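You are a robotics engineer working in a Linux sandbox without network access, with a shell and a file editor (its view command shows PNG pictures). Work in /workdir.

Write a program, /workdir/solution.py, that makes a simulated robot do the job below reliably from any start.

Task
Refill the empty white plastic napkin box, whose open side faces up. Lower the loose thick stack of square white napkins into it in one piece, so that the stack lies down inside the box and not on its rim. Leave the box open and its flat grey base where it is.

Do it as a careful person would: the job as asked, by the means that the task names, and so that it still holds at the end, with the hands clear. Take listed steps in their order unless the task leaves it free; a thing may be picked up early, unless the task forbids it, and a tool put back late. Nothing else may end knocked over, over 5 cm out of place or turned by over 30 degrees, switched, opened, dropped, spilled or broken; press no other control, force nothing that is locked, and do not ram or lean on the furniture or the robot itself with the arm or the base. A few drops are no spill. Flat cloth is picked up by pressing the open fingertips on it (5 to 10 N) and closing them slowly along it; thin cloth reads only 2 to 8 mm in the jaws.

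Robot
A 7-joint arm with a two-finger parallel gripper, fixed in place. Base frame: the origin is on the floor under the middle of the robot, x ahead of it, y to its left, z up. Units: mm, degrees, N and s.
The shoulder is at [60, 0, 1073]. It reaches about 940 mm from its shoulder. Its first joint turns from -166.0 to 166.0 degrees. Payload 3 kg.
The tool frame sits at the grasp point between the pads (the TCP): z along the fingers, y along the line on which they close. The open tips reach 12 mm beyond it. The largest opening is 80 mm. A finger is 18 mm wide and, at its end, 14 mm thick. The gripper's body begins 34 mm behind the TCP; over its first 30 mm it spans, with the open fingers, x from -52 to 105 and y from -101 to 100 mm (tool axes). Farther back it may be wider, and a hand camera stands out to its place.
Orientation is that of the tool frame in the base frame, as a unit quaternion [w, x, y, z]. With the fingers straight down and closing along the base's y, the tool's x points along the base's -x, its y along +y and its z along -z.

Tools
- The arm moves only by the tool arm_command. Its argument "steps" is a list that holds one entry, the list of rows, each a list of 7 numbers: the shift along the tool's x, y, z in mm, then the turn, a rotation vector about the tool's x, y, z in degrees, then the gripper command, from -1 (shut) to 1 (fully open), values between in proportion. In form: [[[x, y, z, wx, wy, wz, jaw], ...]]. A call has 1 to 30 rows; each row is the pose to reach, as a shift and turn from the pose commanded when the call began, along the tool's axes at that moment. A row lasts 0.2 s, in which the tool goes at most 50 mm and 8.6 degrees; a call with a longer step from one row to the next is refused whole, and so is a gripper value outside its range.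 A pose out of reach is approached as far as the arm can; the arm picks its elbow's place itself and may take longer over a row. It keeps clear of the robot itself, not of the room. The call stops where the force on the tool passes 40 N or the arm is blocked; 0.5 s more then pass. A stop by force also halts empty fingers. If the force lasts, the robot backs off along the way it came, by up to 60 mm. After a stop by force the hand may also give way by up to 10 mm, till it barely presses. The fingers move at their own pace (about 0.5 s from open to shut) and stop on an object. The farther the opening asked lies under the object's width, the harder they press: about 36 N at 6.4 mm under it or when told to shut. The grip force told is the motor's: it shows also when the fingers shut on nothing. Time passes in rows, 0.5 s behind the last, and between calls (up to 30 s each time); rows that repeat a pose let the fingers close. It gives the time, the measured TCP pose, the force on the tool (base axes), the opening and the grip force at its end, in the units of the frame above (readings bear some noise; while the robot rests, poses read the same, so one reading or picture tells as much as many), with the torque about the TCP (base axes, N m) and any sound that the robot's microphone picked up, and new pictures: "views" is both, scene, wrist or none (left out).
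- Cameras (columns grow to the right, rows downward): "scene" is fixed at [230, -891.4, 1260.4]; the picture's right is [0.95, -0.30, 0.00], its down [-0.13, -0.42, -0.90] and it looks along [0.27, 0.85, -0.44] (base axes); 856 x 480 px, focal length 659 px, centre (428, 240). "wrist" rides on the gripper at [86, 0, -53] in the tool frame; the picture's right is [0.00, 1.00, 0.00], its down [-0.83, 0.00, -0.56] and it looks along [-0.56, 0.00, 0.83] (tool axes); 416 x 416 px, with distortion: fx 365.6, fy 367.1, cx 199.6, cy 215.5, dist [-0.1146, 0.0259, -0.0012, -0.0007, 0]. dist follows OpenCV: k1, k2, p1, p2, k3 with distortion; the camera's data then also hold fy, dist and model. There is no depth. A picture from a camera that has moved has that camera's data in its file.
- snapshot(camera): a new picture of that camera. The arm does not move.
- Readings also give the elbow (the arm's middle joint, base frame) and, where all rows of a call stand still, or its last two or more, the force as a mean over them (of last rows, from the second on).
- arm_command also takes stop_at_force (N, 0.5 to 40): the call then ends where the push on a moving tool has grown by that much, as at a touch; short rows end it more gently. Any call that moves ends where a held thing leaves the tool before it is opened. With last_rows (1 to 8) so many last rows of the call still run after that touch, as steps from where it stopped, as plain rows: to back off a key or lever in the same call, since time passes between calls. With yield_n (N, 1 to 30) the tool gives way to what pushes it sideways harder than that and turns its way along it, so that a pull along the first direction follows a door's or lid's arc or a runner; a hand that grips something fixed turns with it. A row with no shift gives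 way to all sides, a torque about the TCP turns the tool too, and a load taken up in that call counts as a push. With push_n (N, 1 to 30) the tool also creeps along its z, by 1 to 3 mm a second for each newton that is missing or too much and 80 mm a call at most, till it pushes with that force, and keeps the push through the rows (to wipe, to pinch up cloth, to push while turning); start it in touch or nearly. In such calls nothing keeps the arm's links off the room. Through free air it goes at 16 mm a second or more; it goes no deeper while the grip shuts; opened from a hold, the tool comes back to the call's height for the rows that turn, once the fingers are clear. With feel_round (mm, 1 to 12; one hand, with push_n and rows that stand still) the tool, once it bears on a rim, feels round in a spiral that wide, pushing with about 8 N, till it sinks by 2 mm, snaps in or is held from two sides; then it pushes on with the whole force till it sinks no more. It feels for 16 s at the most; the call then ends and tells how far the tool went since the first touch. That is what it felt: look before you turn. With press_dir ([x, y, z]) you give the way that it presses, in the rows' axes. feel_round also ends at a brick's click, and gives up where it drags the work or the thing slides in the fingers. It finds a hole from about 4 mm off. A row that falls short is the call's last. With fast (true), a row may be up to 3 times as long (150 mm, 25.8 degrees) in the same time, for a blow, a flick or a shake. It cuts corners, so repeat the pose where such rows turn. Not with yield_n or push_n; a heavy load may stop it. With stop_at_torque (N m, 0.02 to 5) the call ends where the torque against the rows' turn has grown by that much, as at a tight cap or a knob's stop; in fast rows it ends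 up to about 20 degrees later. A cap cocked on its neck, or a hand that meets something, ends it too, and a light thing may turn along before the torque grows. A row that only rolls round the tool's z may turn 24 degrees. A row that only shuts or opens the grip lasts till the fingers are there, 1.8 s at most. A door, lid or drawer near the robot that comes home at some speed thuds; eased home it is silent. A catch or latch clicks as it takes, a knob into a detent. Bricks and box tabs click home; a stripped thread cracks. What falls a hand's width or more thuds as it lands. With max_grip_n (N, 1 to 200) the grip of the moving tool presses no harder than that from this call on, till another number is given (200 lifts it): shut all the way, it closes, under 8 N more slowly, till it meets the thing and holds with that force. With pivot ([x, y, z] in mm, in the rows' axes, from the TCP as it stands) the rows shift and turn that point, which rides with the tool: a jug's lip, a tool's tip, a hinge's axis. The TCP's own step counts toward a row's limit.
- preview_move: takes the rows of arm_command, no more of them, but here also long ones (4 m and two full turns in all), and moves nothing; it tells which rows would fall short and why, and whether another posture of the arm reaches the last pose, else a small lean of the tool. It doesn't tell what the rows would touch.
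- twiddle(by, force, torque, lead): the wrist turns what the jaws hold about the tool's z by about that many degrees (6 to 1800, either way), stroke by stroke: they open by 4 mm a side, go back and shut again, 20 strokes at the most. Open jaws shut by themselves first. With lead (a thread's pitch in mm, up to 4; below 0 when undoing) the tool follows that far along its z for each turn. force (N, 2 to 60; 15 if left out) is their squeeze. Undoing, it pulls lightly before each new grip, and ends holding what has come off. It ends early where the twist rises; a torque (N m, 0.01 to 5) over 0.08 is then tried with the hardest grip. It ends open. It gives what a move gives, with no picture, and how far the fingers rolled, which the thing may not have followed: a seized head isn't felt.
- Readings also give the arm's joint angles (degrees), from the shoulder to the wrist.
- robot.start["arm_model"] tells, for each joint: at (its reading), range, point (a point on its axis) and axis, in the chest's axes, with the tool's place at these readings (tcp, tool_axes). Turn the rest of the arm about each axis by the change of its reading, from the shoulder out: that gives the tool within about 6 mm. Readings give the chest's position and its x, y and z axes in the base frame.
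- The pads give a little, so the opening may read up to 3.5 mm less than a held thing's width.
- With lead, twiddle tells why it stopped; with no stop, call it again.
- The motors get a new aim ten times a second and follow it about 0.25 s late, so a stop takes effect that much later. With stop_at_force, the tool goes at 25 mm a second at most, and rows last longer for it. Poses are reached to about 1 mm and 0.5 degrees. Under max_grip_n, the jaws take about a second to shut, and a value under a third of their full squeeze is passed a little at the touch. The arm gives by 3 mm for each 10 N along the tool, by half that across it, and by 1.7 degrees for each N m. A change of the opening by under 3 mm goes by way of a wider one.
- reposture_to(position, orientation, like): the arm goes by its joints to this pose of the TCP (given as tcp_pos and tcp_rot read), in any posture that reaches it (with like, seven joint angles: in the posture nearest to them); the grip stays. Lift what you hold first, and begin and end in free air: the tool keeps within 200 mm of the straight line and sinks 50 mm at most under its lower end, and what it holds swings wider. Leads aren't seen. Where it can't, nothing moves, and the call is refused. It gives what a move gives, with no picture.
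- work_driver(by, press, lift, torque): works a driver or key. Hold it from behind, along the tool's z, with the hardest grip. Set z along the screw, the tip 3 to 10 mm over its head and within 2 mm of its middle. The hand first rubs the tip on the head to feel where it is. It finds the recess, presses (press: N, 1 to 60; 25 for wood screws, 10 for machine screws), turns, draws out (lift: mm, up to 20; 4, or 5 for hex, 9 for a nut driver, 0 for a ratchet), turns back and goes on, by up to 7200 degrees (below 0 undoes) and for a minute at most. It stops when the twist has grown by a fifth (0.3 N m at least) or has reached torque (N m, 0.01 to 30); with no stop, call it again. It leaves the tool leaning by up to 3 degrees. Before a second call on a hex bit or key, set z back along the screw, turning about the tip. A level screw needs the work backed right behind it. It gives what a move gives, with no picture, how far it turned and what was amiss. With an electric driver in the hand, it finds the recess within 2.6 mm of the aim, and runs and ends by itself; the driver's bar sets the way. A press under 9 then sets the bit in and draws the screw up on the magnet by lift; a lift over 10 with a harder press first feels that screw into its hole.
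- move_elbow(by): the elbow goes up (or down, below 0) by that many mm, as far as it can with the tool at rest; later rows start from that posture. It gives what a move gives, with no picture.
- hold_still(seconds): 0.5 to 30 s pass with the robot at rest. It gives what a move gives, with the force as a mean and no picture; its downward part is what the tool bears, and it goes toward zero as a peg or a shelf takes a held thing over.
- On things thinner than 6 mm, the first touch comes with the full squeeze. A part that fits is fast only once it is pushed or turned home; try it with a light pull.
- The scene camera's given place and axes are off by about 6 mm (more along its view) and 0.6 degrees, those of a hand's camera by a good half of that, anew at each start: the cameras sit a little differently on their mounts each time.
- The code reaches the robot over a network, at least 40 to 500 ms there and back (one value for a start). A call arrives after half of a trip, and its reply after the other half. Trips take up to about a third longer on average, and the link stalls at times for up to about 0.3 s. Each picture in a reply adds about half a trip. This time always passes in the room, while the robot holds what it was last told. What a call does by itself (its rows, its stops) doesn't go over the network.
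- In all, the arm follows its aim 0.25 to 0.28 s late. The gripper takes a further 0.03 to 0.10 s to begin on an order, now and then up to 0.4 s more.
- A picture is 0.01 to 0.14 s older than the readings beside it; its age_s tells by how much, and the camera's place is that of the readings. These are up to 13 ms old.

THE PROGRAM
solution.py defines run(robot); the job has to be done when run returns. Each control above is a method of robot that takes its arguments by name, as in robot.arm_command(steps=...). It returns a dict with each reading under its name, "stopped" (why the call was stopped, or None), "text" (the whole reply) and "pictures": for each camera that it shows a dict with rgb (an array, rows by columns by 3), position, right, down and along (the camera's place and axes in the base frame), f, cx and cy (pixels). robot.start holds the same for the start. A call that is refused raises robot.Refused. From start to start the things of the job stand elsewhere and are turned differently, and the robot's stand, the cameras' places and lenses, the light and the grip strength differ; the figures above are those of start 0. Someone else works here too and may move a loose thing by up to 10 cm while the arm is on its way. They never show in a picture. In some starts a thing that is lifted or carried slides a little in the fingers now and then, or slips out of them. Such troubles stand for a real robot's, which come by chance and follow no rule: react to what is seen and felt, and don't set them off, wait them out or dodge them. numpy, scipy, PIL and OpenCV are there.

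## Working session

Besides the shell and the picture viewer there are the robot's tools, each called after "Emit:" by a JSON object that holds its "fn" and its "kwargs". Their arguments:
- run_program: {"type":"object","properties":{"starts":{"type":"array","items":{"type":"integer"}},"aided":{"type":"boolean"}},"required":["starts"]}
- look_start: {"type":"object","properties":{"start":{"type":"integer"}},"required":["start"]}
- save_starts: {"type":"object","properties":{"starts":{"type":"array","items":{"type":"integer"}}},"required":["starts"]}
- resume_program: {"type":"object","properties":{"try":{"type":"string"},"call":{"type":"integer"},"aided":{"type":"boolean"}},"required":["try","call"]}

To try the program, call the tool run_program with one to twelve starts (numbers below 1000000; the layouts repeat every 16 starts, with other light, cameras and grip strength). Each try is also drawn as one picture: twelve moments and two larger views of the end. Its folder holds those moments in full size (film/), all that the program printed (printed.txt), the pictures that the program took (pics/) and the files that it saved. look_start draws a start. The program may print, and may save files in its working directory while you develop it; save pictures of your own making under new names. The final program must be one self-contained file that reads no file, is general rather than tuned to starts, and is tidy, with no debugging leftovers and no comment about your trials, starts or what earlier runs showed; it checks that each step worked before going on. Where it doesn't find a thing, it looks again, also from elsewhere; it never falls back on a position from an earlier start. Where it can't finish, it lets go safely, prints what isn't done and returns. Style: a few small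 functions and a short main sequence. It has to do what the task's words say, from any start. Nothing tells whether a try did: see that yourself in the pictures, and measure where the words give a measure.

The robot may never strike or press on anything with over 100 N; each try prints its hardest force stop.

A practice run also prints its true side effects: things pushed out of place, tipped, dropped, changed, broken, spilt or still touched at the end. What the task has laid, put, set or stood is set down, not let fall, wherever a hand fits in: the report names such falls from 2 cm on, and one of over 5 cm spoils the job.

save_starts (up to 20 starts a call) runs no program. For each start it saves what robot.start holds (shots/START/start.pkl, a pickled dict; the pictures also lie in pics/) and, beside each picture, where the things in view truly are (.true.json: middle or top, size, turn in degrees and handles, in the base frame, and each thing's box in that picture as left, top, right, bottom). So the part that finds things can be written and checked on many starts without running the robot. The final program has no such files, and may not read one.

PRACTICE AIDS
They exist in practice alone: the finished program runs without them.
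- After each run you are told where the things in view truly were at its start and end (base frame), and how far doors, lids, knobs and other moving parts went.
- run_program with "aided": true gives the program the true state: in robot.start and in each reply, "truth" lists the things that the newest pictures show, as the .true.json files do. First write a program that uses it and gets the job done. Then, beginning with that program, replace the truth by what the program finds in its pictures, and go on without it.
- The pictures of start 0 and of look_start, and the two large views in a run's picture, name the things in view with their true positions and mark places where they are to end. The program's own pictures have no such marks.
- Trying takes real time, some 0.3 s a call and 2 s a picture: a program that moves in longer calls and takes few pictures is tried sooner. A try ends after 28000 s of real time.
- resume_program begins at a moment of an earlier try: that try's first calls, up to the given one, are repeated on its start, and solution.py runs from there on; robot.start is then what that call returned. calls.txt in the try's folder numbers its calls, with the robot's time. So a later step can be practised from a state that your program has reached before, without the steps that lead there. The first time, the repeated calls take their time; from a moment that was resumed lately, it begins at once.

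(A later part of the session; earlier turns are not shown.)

Emit:
{"fn": "run_program", "kwargs": {"starts": [0,1,2,3,4,5,6,7,9,10,13,15], "aided": true}}

```text
start 0: the program ran to its end; ended at 122 s after 99 calls; force stops 0; side effects: none; picture: runs/019_start0/film.png
truly, at the start (base frame, mm): napkin stack middle [520.0, -100.0, 767.0]; napkin box top [499.0, -327.0, 753.0], turned -65.0 degrees; napkin box middle [499.0, -327.0, 780.0], turned -65.0 degrees
truly, at the end (base frame, mm): napkin stack middle [496.0, -326.0, 769.0]; napkin box top [498.0, -327.0, 753.0], turned -65.0 degrees; napkin box middle [498.0, -327.0, 780.0], turned -65.0 degrees
FAULT stack 1
   offset 32 -90 -17
Starting over: the stack is no longer where it was.
   inspect: elsewhere tcp [ 500.6 -343.1  981.6] F [0.6, -0.2, 0.2] stack [520.0, -100.0, 767.0] box ([499.0, -327.0, 780.0], -65.0) None
   inspect: inside tcp [ 498.7 -343.4  982. ] F [-0.1, 0.4, -0.6] stack [496.0, -326.0, 769.0] box ([498.0, -327.0, 780.0], -65.0) None
The stack lies in the box.

start 1: the program ran to its end; ended at 119 s after 103 calls; force stops 0; side effects: none; picture: runs/019_start1/film.png
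truly, at the start (base frame, mm): napkin stack middle [438.0, 368.0, 767.0]
truly, at the end (base frame, mm): napkin stack middle [579.0, 165.0, 769.0]; napkin box top [580.0, 167.0, 753.0], turned -98.0 degrees; napkin box middle [580.0, 167.0, 780.0], turned -98.0 degrees
FAULT stack 1
   offset 25 11 -18
Starting over: the stack is no longer where it was.
   inspect: elsewhere tcp [590.2 158.9 980.7] F [0.3, 0.1, 0.4] stack [438.0, 368.0, 767.0] box ([580.0, 167.0, 780.0], -98.0) None
   inspect: inside tcp [590.6 158.  982.5] F [0.8, 0.1, 0.1] stack [579.0, 165.0, 769.0] box ([580.0, 167.0, 780.0], -98.0) None
The stack lies in the box.

start 2: the program ran to its end; ended at 114 s after 78 calls; force stops 0; side effects: none; picture: runs/019_start2/film.png
truly, at the start (base frame, mm): napkin stack middle [438.0, 368.0, 767.0]
truly, at the end (base frame, mm): napkin stack middle [731.0, 360.0, 769.0]; napkin box top [730.0, 362.0, 753.0], turned -142.0 degrees; napkin box middle [730.0, 362.0, 780.0], turned -142.0 degrees; napkin box base middle [666.0, 596.0, 757.0], turned -43.0 degrees
FAULT box 1
   offset 1 -31 15
   inspect: inside tcp [684.6 310.7 937.7] F [0.2, -0.4, -0.4] stack [731.0, 360.0, 769.0] box ([730.0, 362.0, 780.0], -142.0) None
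The stack lies in the box.

start 3: the program ran to its end; ended at 89 s after 75 calls; force stops 0; side effects: none; picture: runs/019_start3/film.png
truly, at the start (base frame, mm): napkin stack middle [368.0, 368.0, 767.0]; napkin wrapper middle [247.0, 655.0, 769.0]
truly, at the end (base frame, mm): napkin stack middle [578.0, 263.0, 769.0]; napkin box top [581.0, 263.0, 753.0], turned 54.0 degrees; napkin box middle [581.0, 263.0, 780.0], turned 54.0 degrees; napkin box base middle [596.0, 596.0, 757.0], turned -43.0 degrees
FAULT box 1
   offset -42 -18 17
   inspect: inside tcp [594.  253.9 981.7] F [0.3, -0.9, 0.2] stack [578.0, 263.0, 769.0] box ([581.0, 263.0, 780.0], 54.0) None
The stack lies in the box.

start 4: the program ran to its end; ended at 162 s after 144 calls; force stops 0; side effects: none; picture: runs/019_start4/film.png
truly, at the start (base frame, mm): napkin stack middle [332.0, -474.0, 767.0]
truly, at the end (base frame, mm): napkin stack middle [392.0, -777.0, 769.0]; napkin box top [392.0, -778.0, 753.0], turned 147.0 degrees; napkin box middle [392.0, -778.0, 780.0], turned 147.0 degrees; napkin box base middle [561.0, -702.0, 757.0], turned -133.0 degrees
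FAULT box 1
   offset 67 -52 7
Starting over: the box is no longer where it was.
   put back tcp [ 326.2 -413.5  781.1] F [-0.6, 0.4, -0.6] stack [333.0, -476.0, 768.0] box ([393.0, -781.0, 780.0], 146.0) None
   inspect: elsewhere tcp [ 346.7 -732.5  936.1] F [0.1, 0.3, 0.3] stack [333.0, -478.0, 767.0] box ([393.0, -781.0, 780.0], 146.0) None
   inspect: inside tcp [ 346.1 -730.6  937. ] F [-0.5, 0.4, -0.7] stack [392.0, -777.0, 769.0] box ([392.0, -778.0, 780.0], 147.0) None
The stack lies in the box.

start 5: the program ran to its end; ended at 127 s after 78 calls; force stops 0; side effects: none; picture: runs/019_start5/film.png
truly, at the start (base frame, mm): napkin stack middle [403.0, 332.0, 767.0]; napkin wrapper middle [283.0, 619.0, 769.0]
truly, at the end (base frame, mm): napkin stack middle [803.0, 145.0, 769.0]; napkin box top [802.0, 146.0, 753.0], turned 158.0 degrees; napkin box middle [802.0, 146.0, 780.0], turned 158.0 degrees; standing paper napkin middle [1018.0, -29.0, 840.0]; full napkin box middle [1018.0, -28.0, 785.0], turned -37.0 degrees; full napkin box base middle [1018.0, -28.0, 757.0], turned -37.0 degrees; salt shaker middle [1146.0, 156.0, 794.0], turned -45.0 degrees
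FAULT box 1
   offset 23 17 16
   inspect: inside tcp [745.7 110.3 938.5] F [0.2, 0.2, 0.1] stack [803.0, 145.0, 769.0] box ([802.0, 146.0, 780.0], 158.0) None
The stack lies in the box.

start 6: the program ran to its end; ended at 91 s after 75 calls; force stops 0; side effects: none; picture: runs/019_start6/film.png
truly, at the start (base frame, mm): napkin stack middle [438.0, 368.0, 767.0]; napkin box top [643.0, 289.0, 753.0], turned 138.0 degrees; napkin box middle [643.0, 289.0, 780.0], turned 138.0 degrees
truly, at the end (base frame, mm): napkin stack middle [646.0, 288.0, 769.0]; napkin box top [647.0, 288.0, 753.0], turned 138.0 degrees; napkin box middle [647.0, 288.0, 780.0], turned 138.0 degrees; napkin box base middle [666.0, 596.0, 757.0], turned -43.0 degrees
FAULT box 1
   offset 28 -5 13
   inspect: inside tcp [661.3 279.4 982.2] F [0.6, 0.2, -0.1] stack [646.0, 288.0, 769.0] box ([647.0, 288.0, 780.0], 138.0) None
The stack lies in the box.

start 7: the program ran to its end; ended at 86 s after 75 calls; force stops 0; side effects: none; picture: runs/019_start7/film.png
truly, at the start (base frame, mm): napkin stack middle [403.0, 332.0, 767.0]; napkin box top [564.0, 232.0, 753.0], turned -32.0 degrees; napkin box middle [564.0, 232.0, 780.0], turned -32.0 degrees
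truly, at the end (base frame, mm): napkin stack middle [560.0, 232.0, 769.0]; napkin box top [563.0, 232.0, 753.0], turned -32.0 degrees; napkin box middle [563.0, 232.0, 780.0], turned -32.0 degrees; napkin box base middle [631.0, 560.0, 757.0], turned -43.0 degrees
FAULT box 1
   offset -79 5 12
   inspect: inside tcp [574.  225.1 979.4] F [0.1, -0.1, -0.2] stack [560.0, 232.0, 769.0] box ([563.0, 232.0, 780.0], -32.0) None
The stack lies in the box.

start 9: the program ran to its end; ended at 192 s after 155 calls; force stops 0; side effects: none; picture: runs/019_start9/film.png
truly, at the start (base frame, mm): napkin stack middle [438.0, 438.0, 767.0]
truly, at the end (base frame, mm): napkin stack middle [704.0, 506.0, 769.0]; napkin box top [705.0, 504.0, 753.0], turned -142.0 degrees; napkin box middle [705.0, 504.0, 780.0], turned -142.0 degrees; napkin box base middle [666.0, 666.0, 757.0], turned -43.0 degrees
FAULT box 1
   offset 12 -14 10
Starting over: the arm did not get there: stopped in row 4: the held thing left the tool; the commanded pose is now the measured one.
   inspect: on tcp [668.3 443.  936.2] F [-0.2, -0.2, 0.2] stack [683.0, 465.0, 827.0] box ([707.0, 499.0, 780.0], -142.0) None
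   inspect: on tcp [671.6 442.1 935.6] F [0.2, 1.4, 0.9] stack [683.0, 465.0, 827.0] box ([707.0, 499.0, 780.0], -142.0) None
   inspect: inside tcp [669.9 448.2 935.5] F [-0.4, 0.0, -0.4] stack [704.0, 506.0, 769.0] box ([705.0, 504.0, 780.0], -142.0) None
The stack lies in the box.

start 10: the program ran to its end; ended at 93 s after 73 calls; force stops 0; side effects: none; picture: runs/019_start10/film.png
truly, at the start (base frame, mm): napkin stack middle [570.0, -100.0, 767.0]; napkin box top [503.0, -389.0, 753.0], turned 83.0 degrees; napkin box middle [503.0, -389.0, 780.0], turned 83.0 degrees
truly, at the end (base frame, mm): napkin stack middle [502.0, -387.0, 769.0]; napkin box top [503.0, -389.0, 753.0], turned 83.0 degrees; napkin box middle [503.0, -389.0, 780.0], turned 83.0 degrees
FAULT box 1
   offset -28 48 1
   inspect: inside tcp [ 500.4 -405.4  983.4] F [-0.2, -0.7, 0.4] stack [502.0, -387.0, 769.0] box ([503.0, -389.0, 780.0], 83.0) None
The stack lies in the box.

start 13: the program ran to its end; ended at 117 s after 100 calls; force stops 0; side effects: none; picture: runs/019_start13/film.png
truly, at the start (base frame, mm): napkin stack middle [438.0, 438.0, 767.0]; napkin box top [717.0, 359.0, 753.0], turned -59.0 degrees
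truly, at the end (base frame, mm): napkin stack middle [719.0, 357.0, 769.0]; napkin box top [720.0, 357.0, 753.0], turned -58.0 degrees; napkin box middle [720.0, 357.0, 780.0], turned -58.0 degrees; napkin box base middle [666.0, 666.0, 757.0], turned -43.0 degrees
FAULT stack 1
   offset -6 18 -9
Starting over: the stack is no longer where it was.
   inspect: elsewhere tcp [674.9 308.6 937.8] F [0.0, -0.7, -0.1] stack [438.0, 438.0, 767.0] box ([717.0, 359.0, 780.0], -59.0) None
   inspect: inside tcp [675.5 304.1 938.9] F [0.5, 0.8, 0.1] stack [719.0, 357.0, 769.0] box ([720.0, 357.0, 780.0], -58.0) None
The stack lies in the box.

start 15: the program crashed; ended at 120 s after 84 calls; force stops 0; side effects: napkins on the floor; picture: runs/019_start15/film.png
truly, at the start (base frame, mm): napkin stack middle [520.0, -100.0, 767.0]; napkin box top [356.0, -251.0, 753.0], turned -84.0 degrees; napkin box middle [356.0, -251.0, 780.0], turned -84.0 degrees
truly, at the end (base frame, mm): napkin box top [356.0, -252.0, 753.0], turned -83.0 degrees; napkin box middle [356.0, -252.0, 780.0], turned -83.0 degrees
 in <module>
  File "solution.py", line 656, in run
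    try: _run(_Proxy(robot))
         ~~~~^^^^^^^^^^^^^^^
  File "solution.py", line 631, in run
    _run0(robot)
    ~~~~~^^^^^^^
  File "solution.py", line 577, in run
    stack = find(arm, "stack", *likely)
  File "solution.py", line 611, in find
    T=_find(arm,kind,*l)
  File "solution.py", line 384, in find
    for near in chain(likely, sightings(arm, kind)):
                ~~~~~^^^^^^^^^^^^^^^^^^^^^^^^^^^^^^
  File "solution.py", line 379, in sightings
    yield from (T for score, T in search(arm.look(), kind, middle, 330) if score > 0.6)
                                  ~~~~~~^^^^^^^^^^^^^^^^^^^^^^^^^^^^^^^
  File "solution.py", line 191, in search
    score = square_score(light, np.floor(ok + 0.01), kind, cell, k)
  File "solution.py", line 173, in square_score
    score += 0.6 * np.minimum(mean - np.percentile(light[seen > 0], 99.5), 0) - spread
                                     ~~~~~~~~~~~~~^^^^^^^^^^^^^^^^^^^^^^^
    return _quantile_unchecked(
        a, q, axis, out, overwrite_input, method, keepdims, weights)
    return _ureduce(a,
                    func=_quantile_ureduce_func,
    ...<5 lines>...
                    overwrite_input=overwrite_input,
                    method=method)
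    r = func(a, **kwargs)
    result = _quantile(arr,
                       quantiles=q,
    ...<2 lines>...
                       out=out,
                       weights=wgt)
    slices_having_nans = np.isnan(arr[-1, ...])
                                  ~~~^^^^^^^^^
IndexError: index -1 is out of bounds for axis 0 with size 0
```

```bash
cd /workdir && cat runs/019_start15/printed.txt | head -20; sed -i "s/if e\[3\] is None: print(f\"  {n} survey {e\[2\]} None\")/print(f\"  {n} survey {e[2][0]} share {e[3][1] if isinstance(e[3],tuple) else e[3]}\")/" show.py; python3 show.py 019_start15 m | cut -c1-220 | sed -n 1,75p
```

```text
FAULT box 1
   offset -65 -8 -7
Starting over: the arm did not get there: stopped in row 6: the arm was blocked (upper arm on something outside); the commanded pose is now the measured one.
   put back tcp [ 246.8 -211.3  956.6] F [-1.1, 0.1, -0.3] stack [290.0, -256.0, 939.0] box ([356.0, -251.0, 780.0], -84.0) stopped in row 2: the arm was blocked (upper arm on something outside); the commanded pose is now the measured one
   inspect: elsewhere tcp [ 354.8 -264.3  982.1] F [0.3, -0.3, -1.8] stack [115.0, -341.0, 17.0] box ([356.0, -252.0, 780.0], -83.0) None
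Traceback (most recent call last):
  File "solution.py", line 656, in run
    try: _run(_Proxy(robot))
         ~~~~^^^^^^^^^^^^^^^
  File "solution.py", line 631, in run
    _run0(robot)
    ~~~~~^^^^^^^
  File "solution.py", line 577, in run
    stack = find(arm, "stack", *likely)
  File "solution.py", line 611, in find
    T=_find(arm,kind,*l)
== runs/019_start15
  0                                          p=[ 204.2 -387.4 1070. ] gap 79.6 F=[-0.6, -0.2, -0.2] None
  1 go<travel<sightings<find<find            p=[ 204.2 -387.4 1070. ] gap 79.6 F=[-0.9, 0.2, -0.1] None
  3 go<travel<survey<g<find                  p=[ 506.8  -99.8 1016.3] gap 79.6 F=[-0.8, -0.2, -0.2] None
  6 go<travel<survey<g<find                  p=[512.6 -80.8 916.3] gap 79.6 F=[0.3, 0.5, 0.0] None
  9 go<travel<survey<g<find                  p=[ 455.4 -111.5  911.1] gap 79.6 F=[0.8, 0.9, 0.9] None
  12 go<travel<survey<g<find                  p=[ 528.4 -111.8  955.8] gap 79.6 F=[0.3, 0.4, 0.2] None
  13 fit stack [ 520.2 -100.   783.9] share 0.97 err [ 0.2 -0.1 -0.1] dyaw -0.1 tilt 0.4 mount [ 0.2 -1.4 -2.5] [ 1.1 -1.8  1.3]
  13 survey stack share 0.9743589743589743
  14 go<travel<sightings<find<find            p=[ 202.8 -383.9 1069. ] gap 79.6 F=[0.6, 0.5, 0.0] None
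  16 go<travel<survey<g<find                  p=[ 337.3 -259.6 1039.7] gap 79.6 F=[-0.5, 0.0, 0.7] None
  19 go<travel<survey<g<find                  p=[ 355.2 -227.9  939.9] gap 79.6 F=[0.5, 0.9, -0.6] None
  22 go<travel<survey<g<find                  p=[ 295.4 -229.6  940.5] gap 79.6 F=[0.0, -0.5, 0.6] None
  25 go<travel<survey<g<find                  p=[ 355.1 -263.8  981.8] gap 79.6 F=[0.0, -1.0, 0.1] None
  26 fit box [ 356.  -250.5  810. ] share 1.00 err [0.  0.5 0. ] dyaw 0.1 tilt 0.0 mount [-0.2 -1.4 -3.2] [ 1.2 -0.8  2.6]
  26 survey box share 1.0
  27 grip<pinch<g<transfer<run                p=[ 355.1 -263.7  981.8] gap 54.2 F=[-0.5, 0.0, 0.5] None
  28 go<must_go<pinch<g<transfer              p=[474.  -62.1 886.6] gap 54.2 F=[0.3, 0.1, 0.3] None
  29 fit stack [ 519.9 -100.   783.9] share 1.00 err [-0.1 -0.1 -0.1] dyaw -0.3 tilt 0.4 mount [-0.2 -1.4 -3.2] [ 1.2 -0.8  2.6]
  30 go<must_go<pinch<g<transfer              p=[473.9 -62.4 810.1] gap 54.2 F=[-0.6, 1.1, -1.3] None
  31 fit stack [ 520.7 -100.7  783.9] share 1.00 err [ 0.6 -0.8 -0.1] dyaw -0.2 tilt 0.4 mount [-0.2 -1.4 -3.2] [ 1.2 -0.8  2.6]
  32 go<must_go<settle<pinch<g                p=[470.8 -61.1 779. ] gap 54.2 F=[-0.2, 0.1, -0.1] None
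  33 go<must_go<settle<pinch<g                p=[472.2 -62.6 778.2] gap 54.2 F=[0.1, -0.3, -0.5] None
  34 grip<pinch<g<transfer<run                p=[472.1 -62.6 778.3] gap 31.5 F=[0.6, 0.7, 0.3] None
  35 grip<pinch<g<transfer<run                p=[472.3 -62.7 778.7] gap 26.3 F=[0.4, -0.4, 0.4] None
  35 pinch gap 26.3 est [-61.    0.   15.9] true [-62.5  -0.1  11.9] dyaw -0.2
  36 go<must_go<lift<transfer<run             p=[472.7 -62.5 807.6] gap 26.2 F=[0.2, -0.4, -0.7] None
  37 fit stack [ 523.5 -103.1  807.9] share 0.92 err [ 1.1 -1.1 -1. ] dyaw -0.2 tilt 5.8 mount [-0.2 -1.4 -3.2] [ 1.2 -0.8  2.6]
  37 check_hold gap 26.2 est [-63.3   0.2  16.7] true [-61.7   0.4  15.8] dyaw -0.2
  38 go<must_go<lift<transfer<run             p=[472.  -63.2 869.8] gap 26.2 F=[0.4, -0.6, -0.9] None
  40 go<must_go<carry<g<transfer              p=[449.2 -94.4 870.4] gap 26.2 F=[-1.0, -0.6, -0.2] None
  41 fit stack [ 499.8 -134.   869.4] share 0.73 err [ 0.6  1.3 -1.4] dyaw 0.5 tilt 8.8 mount [-0.2 -1.4 -3.2] [ 1.2 -0.8  2.6]
  41 check_hold gap 26.2 est [-61.7   1.5  17.8] true [-62.1   0.1  16.4] dyaw 0.5
  42 go<must_go<carry<g<transfer              p=[ 352.9 -178.1  870.8] gap 25.9 F=[-0.1, 0.4, 0.0] None
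  43 fit stack [ 399.4 -222.7  872.3] share 0.80 err [-0.4 -1.6  1.3] dyaw -1.7 tilt 4.5 mount [-0.2 -1.4 -3.2] [ 1.2 -0.8  2.6]
  43 check_hold gap 25.9 est [-63.1  -1.1  15.6] true [-62.3   0.3  17. ] dyaw -1.7
  44 go<must_go<carry<g<transfer              p=[ 246.7 -212.2  868.4] gap 25.9 F=[-0.3, 0.4, -0.3] None
  45 fit stack [ 290.5 -259.5  869.9] share 0.70 err [-0.2 -1.4  1.9] dyaw -2.2 tilt 4.2 mount [-0.2 -1.4 -3.2] [ 1.2 -0.8  2.6]
  45 check_hold gap 25.9 est [-63.3  -0.9  15. ] true [-62.4   0.3  16.9] dyaw -2.2
  46 fit box [ 294.5 -258.3  810. ] share 0.23 err [-61.5  -7.3   0. ] dyaw 1.7 tilt 0.0 mount [-0.2 -1.4 -3.2] [ 1.2 -0.8  2.6]
  47 go<must_go<spot_box<g<transfer           p=[ 246.4 -211.9  952. ] gap 25.8 F=[-0.9, 1.0, -0.1] stopped in row 6: the arm was blocked (upper arm on something outside); the commanded pose is now the measured one
  48 go<put_back<put_back<transfer<run        p=[ 246.1 -212.7  957.7] gap 25.8 F=[-0.7, -0.6, -0.1] stopped in row 2: the arm was blocked; the commanded pose is now the measured one
  49 go<put_back<put_back<transfer<run        p=[ 246.1 -211.4  957. ] gap 25.8 F=[-0.2, 0.1, 0.2] stopped in row 2: the arm was blocked (upper arm on something outside); the commanded pose is now the measured one
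  50 go<put_back<put_back<transfer<run        p=[ 246.8 -211.3  956.6] gap 25.8 F=[-1.1, 0.1, -0.3] stopped in row 2: the arm was blocked (upper arm on something outside); the commanded pose is now the measured one
  53 grip<transfer<run<run<run                p=[ 246.8 -211.3  956.6] gap 40.0 F=[-0.4, -0.2, -1.0] None
  54 go<transfer<run<run<run                  p=[ 244.8 -211.7  962.3] gap 40.0 F=[0.0, 0.5, -0.1] stopped in row 3: the arm was blocked (upper arm on something outside); the commanded pose is now the measured one
  55 go<travel<survey<g<inspect               p=[ 244.8 -211.2  962.4] gap 40.0 F=[0.5, 0.8, 0.3] stopped in row 2: the arm was blocked (upper arm on something outside); the commanded pose is now the measured one
  58 go<travel<survey<g<inspect               p=[ 356.5 -229.9  941.8] gap 40.0 F=[0.0, -0.2, -0.4] None
  61 go<travel<survey<g<inspect               p=[ 292.1 -229.4  938.1] gap 40.0 F=[0.7, 0.4, 0.8] None
  64 go<travel<survey<g<inspect               p=[ 354.8 -264.3  982.1] gap 40.0 F=[0.3, -0.3, -1.8] None
  65 fit box [ 356.4 -251.1  809.9] share 0.97 err [ 0.4  0.9 -0.1] dyaw -0.5 tilt 0.0 mount [-0.2 -1.4 -3.2] [ 1.2 -0.8  2.6]
  65 fit box [ 293.2 -258.2  809.9] share 0.25 err [-62.8  -6.2  -0.1] dyaw -0.6 tilt 0.0 mount [-0.2 -1.4 -3.2] [ 1.2 -0.8  2.6]
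  65 survey box share 0.9722222222222222
  65 fit stack [ 357.2 -251.9  755.5] share 0.68 err [242.2  89.1 721.5] dyaw 43.1 tilt 0.0 mount [-0.2 -1.4 -3.2] [ 1.2 -0.8  2.6]
  68 go<travel<survey<g<find                  p=[ 483.3 -149.9 1006. ] gap 40.0 F=[0.8, -0.5, 1.3] None
  69 go<travel<survey<g<find                  p=[ 517.   -94.4 1014.6] gap 40.0 F=[-0.7, 0.0, 0.2] None
  70 survey stack share 0
  71 go<travel<survey<g<find                  p=[ 293.8 -256.2 1013.8] gap 40.0 F=[0.6, 0.0, -0.3] None
  72 survey stack share 0
  73 go<travel<sightings<find<find            p=[ 204.5 -387.  1071.3] gap 40.0 F=[0.0, 0.1, 0.0] None
  75 go<travel<survey<g<find                  p=[ 278.5 -164.1 1013.8] gap 40.0 F=[-0.1, 0.1, -0.5] None
  76 survey stack share 0
  77 go<travel<sightings<find<find            p=[ 216.4 -239.7 1017. ] gap 40.0 F=[-0.8, -0.2, 0.2] None
  79 go<travel<sightings<find<find            p=[ 216.3 -239.8 1017. ] gap 40.0 F=[0.9, -0.2, 0.5] None
  81 go<travel<sightings<find<find            p=[ 217.3 -239.5 1017. ] gap 40.0 F=[0.2, -1.2, 0.6] None
  83 go<travel<sightings<find<find            p=[ 218.1 -238.3 1017. ] gap 40.0 F=[-0.4, 0.0, -0.1] None
```

```bash
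cd /workdir && python3 show.py 019_start9 m | cut -c1-220 | sed -n 18,110p
```

```text
  27 go<travel<survey<g<find                  p=[665.4 440.1 937.6] gap 80.2 F=[0.7, 0.3, 0.7] None
  29 fit box [704.3 497.2 809.3] share 0.96 err [ 0.3 -0.8 -0.7] dyaw -0.4 tilt 0.0 mount [2.6 3.2 0.9] [-2.7  3.4 -2.9]
  29 survey box share 0.9583333333333334
  30 grip<pinch<g<transfer<run                p=[665.2 440.2 937.7] gap 53.8 F=[0.1, -0.2, -0.5] None
  31 go<must_go<pinch<g<transfer              p=[445.7 378.3 890. ] gap 53.8 F=[0.1, 0.8, -1.1] None
  32 fit stack [438.7 437.5 784.3] share 1.00 err [ 0.7 -0.6  0.3] dyaw -0.2 tilt 0.4 mount [2.6 3.2 0.9] [-2.7  3.4 -2.9]
  33 go<must_go<pinch<g<transfer              p=[447.  376.  810.6] gap 53.8 F=[0.3, -1.0, -0.2] None
  34 fit stack [438.7 437.9 784.3] share 1.00 err [ 0.7 -0.3  0.3] dyaw -0.2 tilt 0.4 mount [2.6 3.2 0.9] [-2.7  3.4 -2.9]
  35 go<must_go<settle<pinch<g                p=[445.4 376.5 778.5] gap 53.8 F=[0.0, -0.1, -0.8] None
  36 grip<pinch<g<transfer<run                p=[445.3 376.7 778.8] gap 32.5 F=[0.0, 0.2, 0.7] None
  37 grip<pinch<g<transfer<run                p=[445.2 376.6 779.2] gap 27.4 F=[-0.3, 1.3, 0.3] None
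  37 pinch gap 27.4 est [-61.   -0.   15.9] true [-63.    1.2  11.8] dyaw -0.7
  38 go<must_go<lift<transfer<run             p=[444.7 376.7 808.9] gap 27.4 F=[0.6, -0.2, -1.2] None
  39 fit stack [436.5 439.9 810.5] share 1.00 err [-0.2  0.9 -1.5] dyaw -0.2 tilt 3.4 mount [2.6 3.2 0.9] [-2.7  3.4 -2.9]
  39 check_hold gap 27.4 est [-62.8   1.   15. ] true [-61.9   0.8  13.5] dyaw -0.2
  40 go<must_go<lift<transfer<run             p=[444.1 376.3 869.5] gap 27.4 F=[-0.2, 0.0, -0.3] None
  42 go<must_go<carry<g<transfer              p=[529.2 425.1 869. ] gap 27.4 F=[-0.3, 0.1, -0.5] None
  43 fit stack [564.4 479.5 867.7] share 1.00 err [ 0.8  0.5 -1.2] dyaw 0.1 tilt 7.0 mount [2.6 3.2 0.9] [-2.7  3.4 -2.9]
  43 check_hold gap 27.4 est [-62.9  -0.4  18. ] true [-62.   -0.   16.8] dyaw 0.1
  44 go<must_go<carry<g<transfer              p=[652.8 480.4 870.3] gap 27.3 F=[-0.4, -0.4, 0.6] None
  45 fit stack [715.4 483.8 871.7] share 0.63 err [-0.6  2.   0.7] dyaw 0.1 tilt 3.7 mount [2.6 3.2 0.9] [-2.7  3.4 -2.9]
  45 check_hold gap 27.3 est [-61.6   2.1  15.6] true [-62.2   0.1  16.3] dyaw 0.1
  46 fit box [718.1 479.8 809.3] share 0.47 err [ 14.1 -18.2  -0.7] dyaw -0.4 tilt 0.0 mount [2.6 3.2 0.9] [-2.7  3.4 -2.9]
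  47 go<must_go<spot_box<g<transfer           p=[ 652.1  480.5 1019.6] gap 27.3 F=[-0.5, 0.2, 0.1] None
  48 fit box [704.  497.3 809.2] share 1.00 err [-0.  -0.7 -0.8] dyaw -0.4 tilt 0.0 mount [2.6 3.2 0.9] [-2.7  3.4 -2.9]
  50 go<must_go<carry<g<transfer              p=[670.2 464.8 964.5] gap 27.2 F=[0.5, 0.0, -0.4] None
  51 fit stack [726.  498.4 963.9] share 0.90 err [ 0.4  0.3 -1. ] dyaw 0.6 tilt 6.3 mount [2.6 3.2 0.9] [-2.7  3.4 -2.9]
  51 check_hold gap 27.2 est [-63.2   0.4  17.6] true [-62.7   0.4  16.6] dyaw 0.6
  52 go<must_go<carry<g<transfer              p=[676.8 456.8 939.4] gap 0.0 F=[0.4, -0.5, -1.7] stopped in row 4: the held thing left the tool; the commanded pose is now the measured one
  53 grip<transfer<run<run<run                p=[676.8 457.7 941.4] gap 13.9 F=[0.4, -0.2, 0.0] None
  54 go<transfer<run<run<run                  p=[ 676.9  457.2 1051.1] gap 13.9 F=[-0.9, -0.3, -0.2] None
  55 go<travel<survey<g<inspect               p=[ 621.7  417.8 1052.7] gap 13.9 F=[1.3, 1.0, 0.5] None
  56 go<travel<survey<g<inspect               p=[ 612.7  429.2 1038.8] gap 13.9 F=[-0.8, -0.4, -1.5] None
  57 go<travel<survey<g<inspect               p=[ 698.8  497.6 1040.7] gap 13.9 F=[-0.1, 0.3, 0.7] None
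  60 go<travel<survey<g<inspect               p=[683.  500.8 943.2] gap 13.9 F=[-1.3, -0.6, 0.3] None
  63 go<travel<survey<g<inspect               p=[606.6 439.  941.8] gap 13.9 F=[0.7, 0.1, 0.0] None
  64 go<travel<survey<g<inspect               p=[626.9 410.3 938.1] gap 13.9 F=[-0.3, -0.2, -0.3] None
  65 go<travel<survey<g<inspect               p=[668.3 443.  936.2] gap 13.9 F=[-0.2, -0.2, 0.2] None
  67 fit box [707.1 498.4 809.3] share 0.26 err [ 0.1 -0.6 -0.7] dyaw 0.1 tilt 0.0 mount [2.6 3.2 0.9] [-2.7  3.4 -2.9]
  67 survey box share 0.2638888888888889
  67 fit stack [704.6 498.6 763.7] share 0.00 err [ 21.6  33.6 -80.3] dyaw 44.4 tilt 0.0 mount [2.6 3.2 0.9] [-2.7  3.4 -2.9]
  70 go<travel<survey<g<nudge                 p=[626.3 411.5 935.8] gap 13.9 F=[-0.3, 0.7, 0.3] None
  71 go<travel<survey<g<nudge                 p=[ 611.8  430.  1014.5] gap 13.9 F=[-0.4, -0.3, -0.7] None
  72 go<travel<survey<g<nudge                 p=[ 702.9  497.1 1013.3] gap 13.9 F=[-0.5, 0.8, -0.1] None
  75 go<travel<survey<g<nudge                 p=[664.4 468.2 977.3] gap 13.9 F=[-1.3, 0.3, 0.3] None
  78 go<travel<survey<g<nudge                 p=[613.7 428.3 977.5] gap 13.9 F=[0.4, -0.4, -0.2] None
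  79 go<travel<survey<g<nudge                 p=[634.7 398.9 972.6] gap 13.9 F=[1.3, 0.1, -0.1] None
  80 go<travel<survey<g<nudge                 p=[647.7 408.8 970.9] gap 13.9 F=[-0.7, 0.9, -1.1] None
  82 fit stack [683.4 465.  843.6] share 1.00 err [ 0.1 -0.5 -0.4] dyaw -0.2 tilt 1.7 mount [0.9 4.4 1.4] [ 0.6  6.9 -3.4]
  82 survey stack share 1.0
  83 go<travel<survey<g<inspect               p=[635.1 399.6 971.4] gap 13.9 F=[0.8, 0.0, -1.3] None
  84 go<travel<survey<g<inspect               p=[ 612.2  427.6 1040.3] gap 13.9 F=[-0.5, 0.2, -0.1] None
  85 go<travel<survey<g<inspect               p=[ 703.1  499.6 1042.6] gap 13.9 F=[0.3, 0.3, 0.5] None
  88 go<travel<survey<g<inspect               p=[687.1 502.7 940.5] gap 13.9 F=[0.1, -0.9, 0.2] None
  91 go<travel<survey<g<inspect               p=[605.6 436.4 942. ] gap 13.9 F=[0.7, 0.7, -0.5] None
  92 go<travel<survey<g<inspect               p=[627.4 411.1 935.9] gap 13.9 F=[0.5, -0.1, -0.4] None
  93 go<travel<survey<g<inspect               p=[671.6 442.1 935.6] gap 13.9 F=[0.2, 1.4, 0.9] None
  95 fit box [707.  498.3 809.2] share 0.26 err [-0.  -0.7 -0.8] dyaw 0.1 tilt 0.0 mount [2.6 3.2 0.9] [-2.7  3.4 -2.9]
  95 survey box share 0.2638888888888889
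  95 fit stack [703.5 498.9 770.5] share 0.00 err [ 20.5  33.9 -73.5] dyaw 43.6 tilt 0.0 mount [2.6 3.2 0.9] [-2.7  3.4 -2.9]
  98 go<travel<survey<g<find                  p=[626.5 410.1 935. ] gap 13.9 F=[-0.3, 0.6, 0.3] None
  99 go<travel<survey<g<find                  p=[ 432.8  439.1 1016.1] gap 13.9 F=[-0.4, 0.8, 0.7] None
  100 survey stack share 0
  101 go<travel<survey<g<find                  p=[ 701.7  496.2 1016.6] gap 13.9 F=[0.1, -0.3, 0.9] None
  104 go<travel<survey<g<find                  p=[662.6 464.4 977.6] gap 13.9 F=[-0.9, 0.0, 0.3] None
  107 go<travel<survey<g<find                  p=[615.  428.6 976.8] gap 13.9 F=[-1.2, -0.4, 0.6] None
  108 go<travel<survey<g<find                  p=[635.3 399.4 969.7] gap 13.9 F=[0.1, 0.1, -0.3] None
  109 go<travel<survey<g<find                  p=[645.5 406.2 970.9] gap 13.9 F=[-0.4, 0.8, -1.1] None
  111 fit stack [683.  464.7 844.7] share 1.00 err [-0.2 -0.8  0.7] dyaw -0.2 tilt 1.7 mount [0.6 4.3 0.5] [-0.7  8.3 -3.2]
  111 survey stack share 1.0
  112 grip<pinch<g<transfer<run                p=[645.5 406.2 971. ] gap 53.9 F=[-0.9, 0.0, 0.8] None
  113 go<must_go<pinch<g<transfer              p=[636.9 429.8 950.5] gap 53.9 F=[0.5, -0.4, -0.3] None
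  114 fit stack [683.3 465.2 844.2] share 0.99 err [ 0.1 -0.3  0.2] dyaw -0.4 tilt 1.7 mount [0.6 4.3 0.5] [-0.7  8.3 -3.2]
  115 go<must_go<pinch<g<transfer              p=[637.4 426.7 869.2] gap 53.9 F=[-0.1, 0.6, -1.0] None
  116 fit stack [684.2 465.1 844.2] share 1.00 err [ 0.9 -0.4  0.2] dyaw -0.4 tilt 1.7 mount [0.6 4.3 0.5] [-0.7  8.3 -3.2]
  117 go<must_go<settle<pinch<g                p=[634.5 428.7 842.3] gap 53.9 F=[0.0, -0.3, 0.1] None
  118 go<must_go<settle<pinch<g                p=[635.6 427.3 840.4] gap 53.9 F=[1.0, 0.0, 0.5] None
  119 grip<pinch<g<transfer<run                p=[635.7 427.3 840.6] gap 32.1 F=[-0.2, -0.7, 0.7] None
  120 grip<pinch<g<transfer<run                p=[635.7 427.3 840.6] gap 27.2 F=[0.7, 1.0, -0.3] None
  120 pinch gap 27.2 est [-61.   -0.   15.9] true [-62.3   0.5  11.6] dyaw -0.4
  121 go<must_go<lift<transfer<run             p=[636.4 427.5 869.7] gap 27.3 F=[0.1, 0.3, -0.6] None
  122 fit stack [687.5 462.3 879.9] share 0.67 err [ 4.9 -4.6  9. ] dyaw -3.3 tilt 4.9 mount [0.6 4.3 0.5] [-0.7  8.3 -3.2]
  122 check_hold gap 27.3 est [-63.   -5.2   4.8] true [-62.3   1.5  13.7] dyaw -3.3
  123 go<must_go<lift<transfer<run             p=[636.4 427.5 869.8] gap 27.3 F=[-0.1, -0.4, 0.1] None
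  125 go<must_go<carry<g<transfer              p=[644.2 507.5 869.6] gap 27.2 F=[0.4, 0.4, -0.2] None
  126 fit stack [709.2 502.4 868.2] share 0.89 err [ 1.1 -0.9 -0.7] dyaw 0.6 tilt 6.9 mount [0.6 4.3 0.5] [-0.7  8.3 -3.2]
  126 check_hold gap 27.2 est [-63.2  -0.9  18.3] true [-62.   -0.   17.6] dyaw 0.6
  127 fit box [707.3 498.1 809.2] share 0.82 err [ 0.3 -0.9 -0.8] dyaw 0.3 tilt 0.0 mount [0.6 4.3 0.5] [-0.7  8.3 -3.2]
  129 go<must_go<carry<g<transfer              p=[644.1 507.  870.5] gap 27.2 F=[1.0, 0.1, 0.1] None
  130 fit stack [708.4 498.5 869.3] share 0.84 err [ 0.4 -0.6  0.5] dyaw 0.7 tilt 6.7 mount [0.6 4.3 0.5] [-0.7  8.3 -3.2]
  130 check_hold gap 27.2 est [-62.9  -0.9  17.9] true [-62.5  -0.3  18.4] dyaw 0.7
  132 go<must_go<settle<lower<lower            p=[645.5 506.3 851.8] gap 27.2 F=[0.4, 0.3, -0.4] None
  133 go<must_go<settle<lower<lower            p=[644.9 507.3 853.7] gap 27.2 F=[0.2, 0.1, 0.3] None
```

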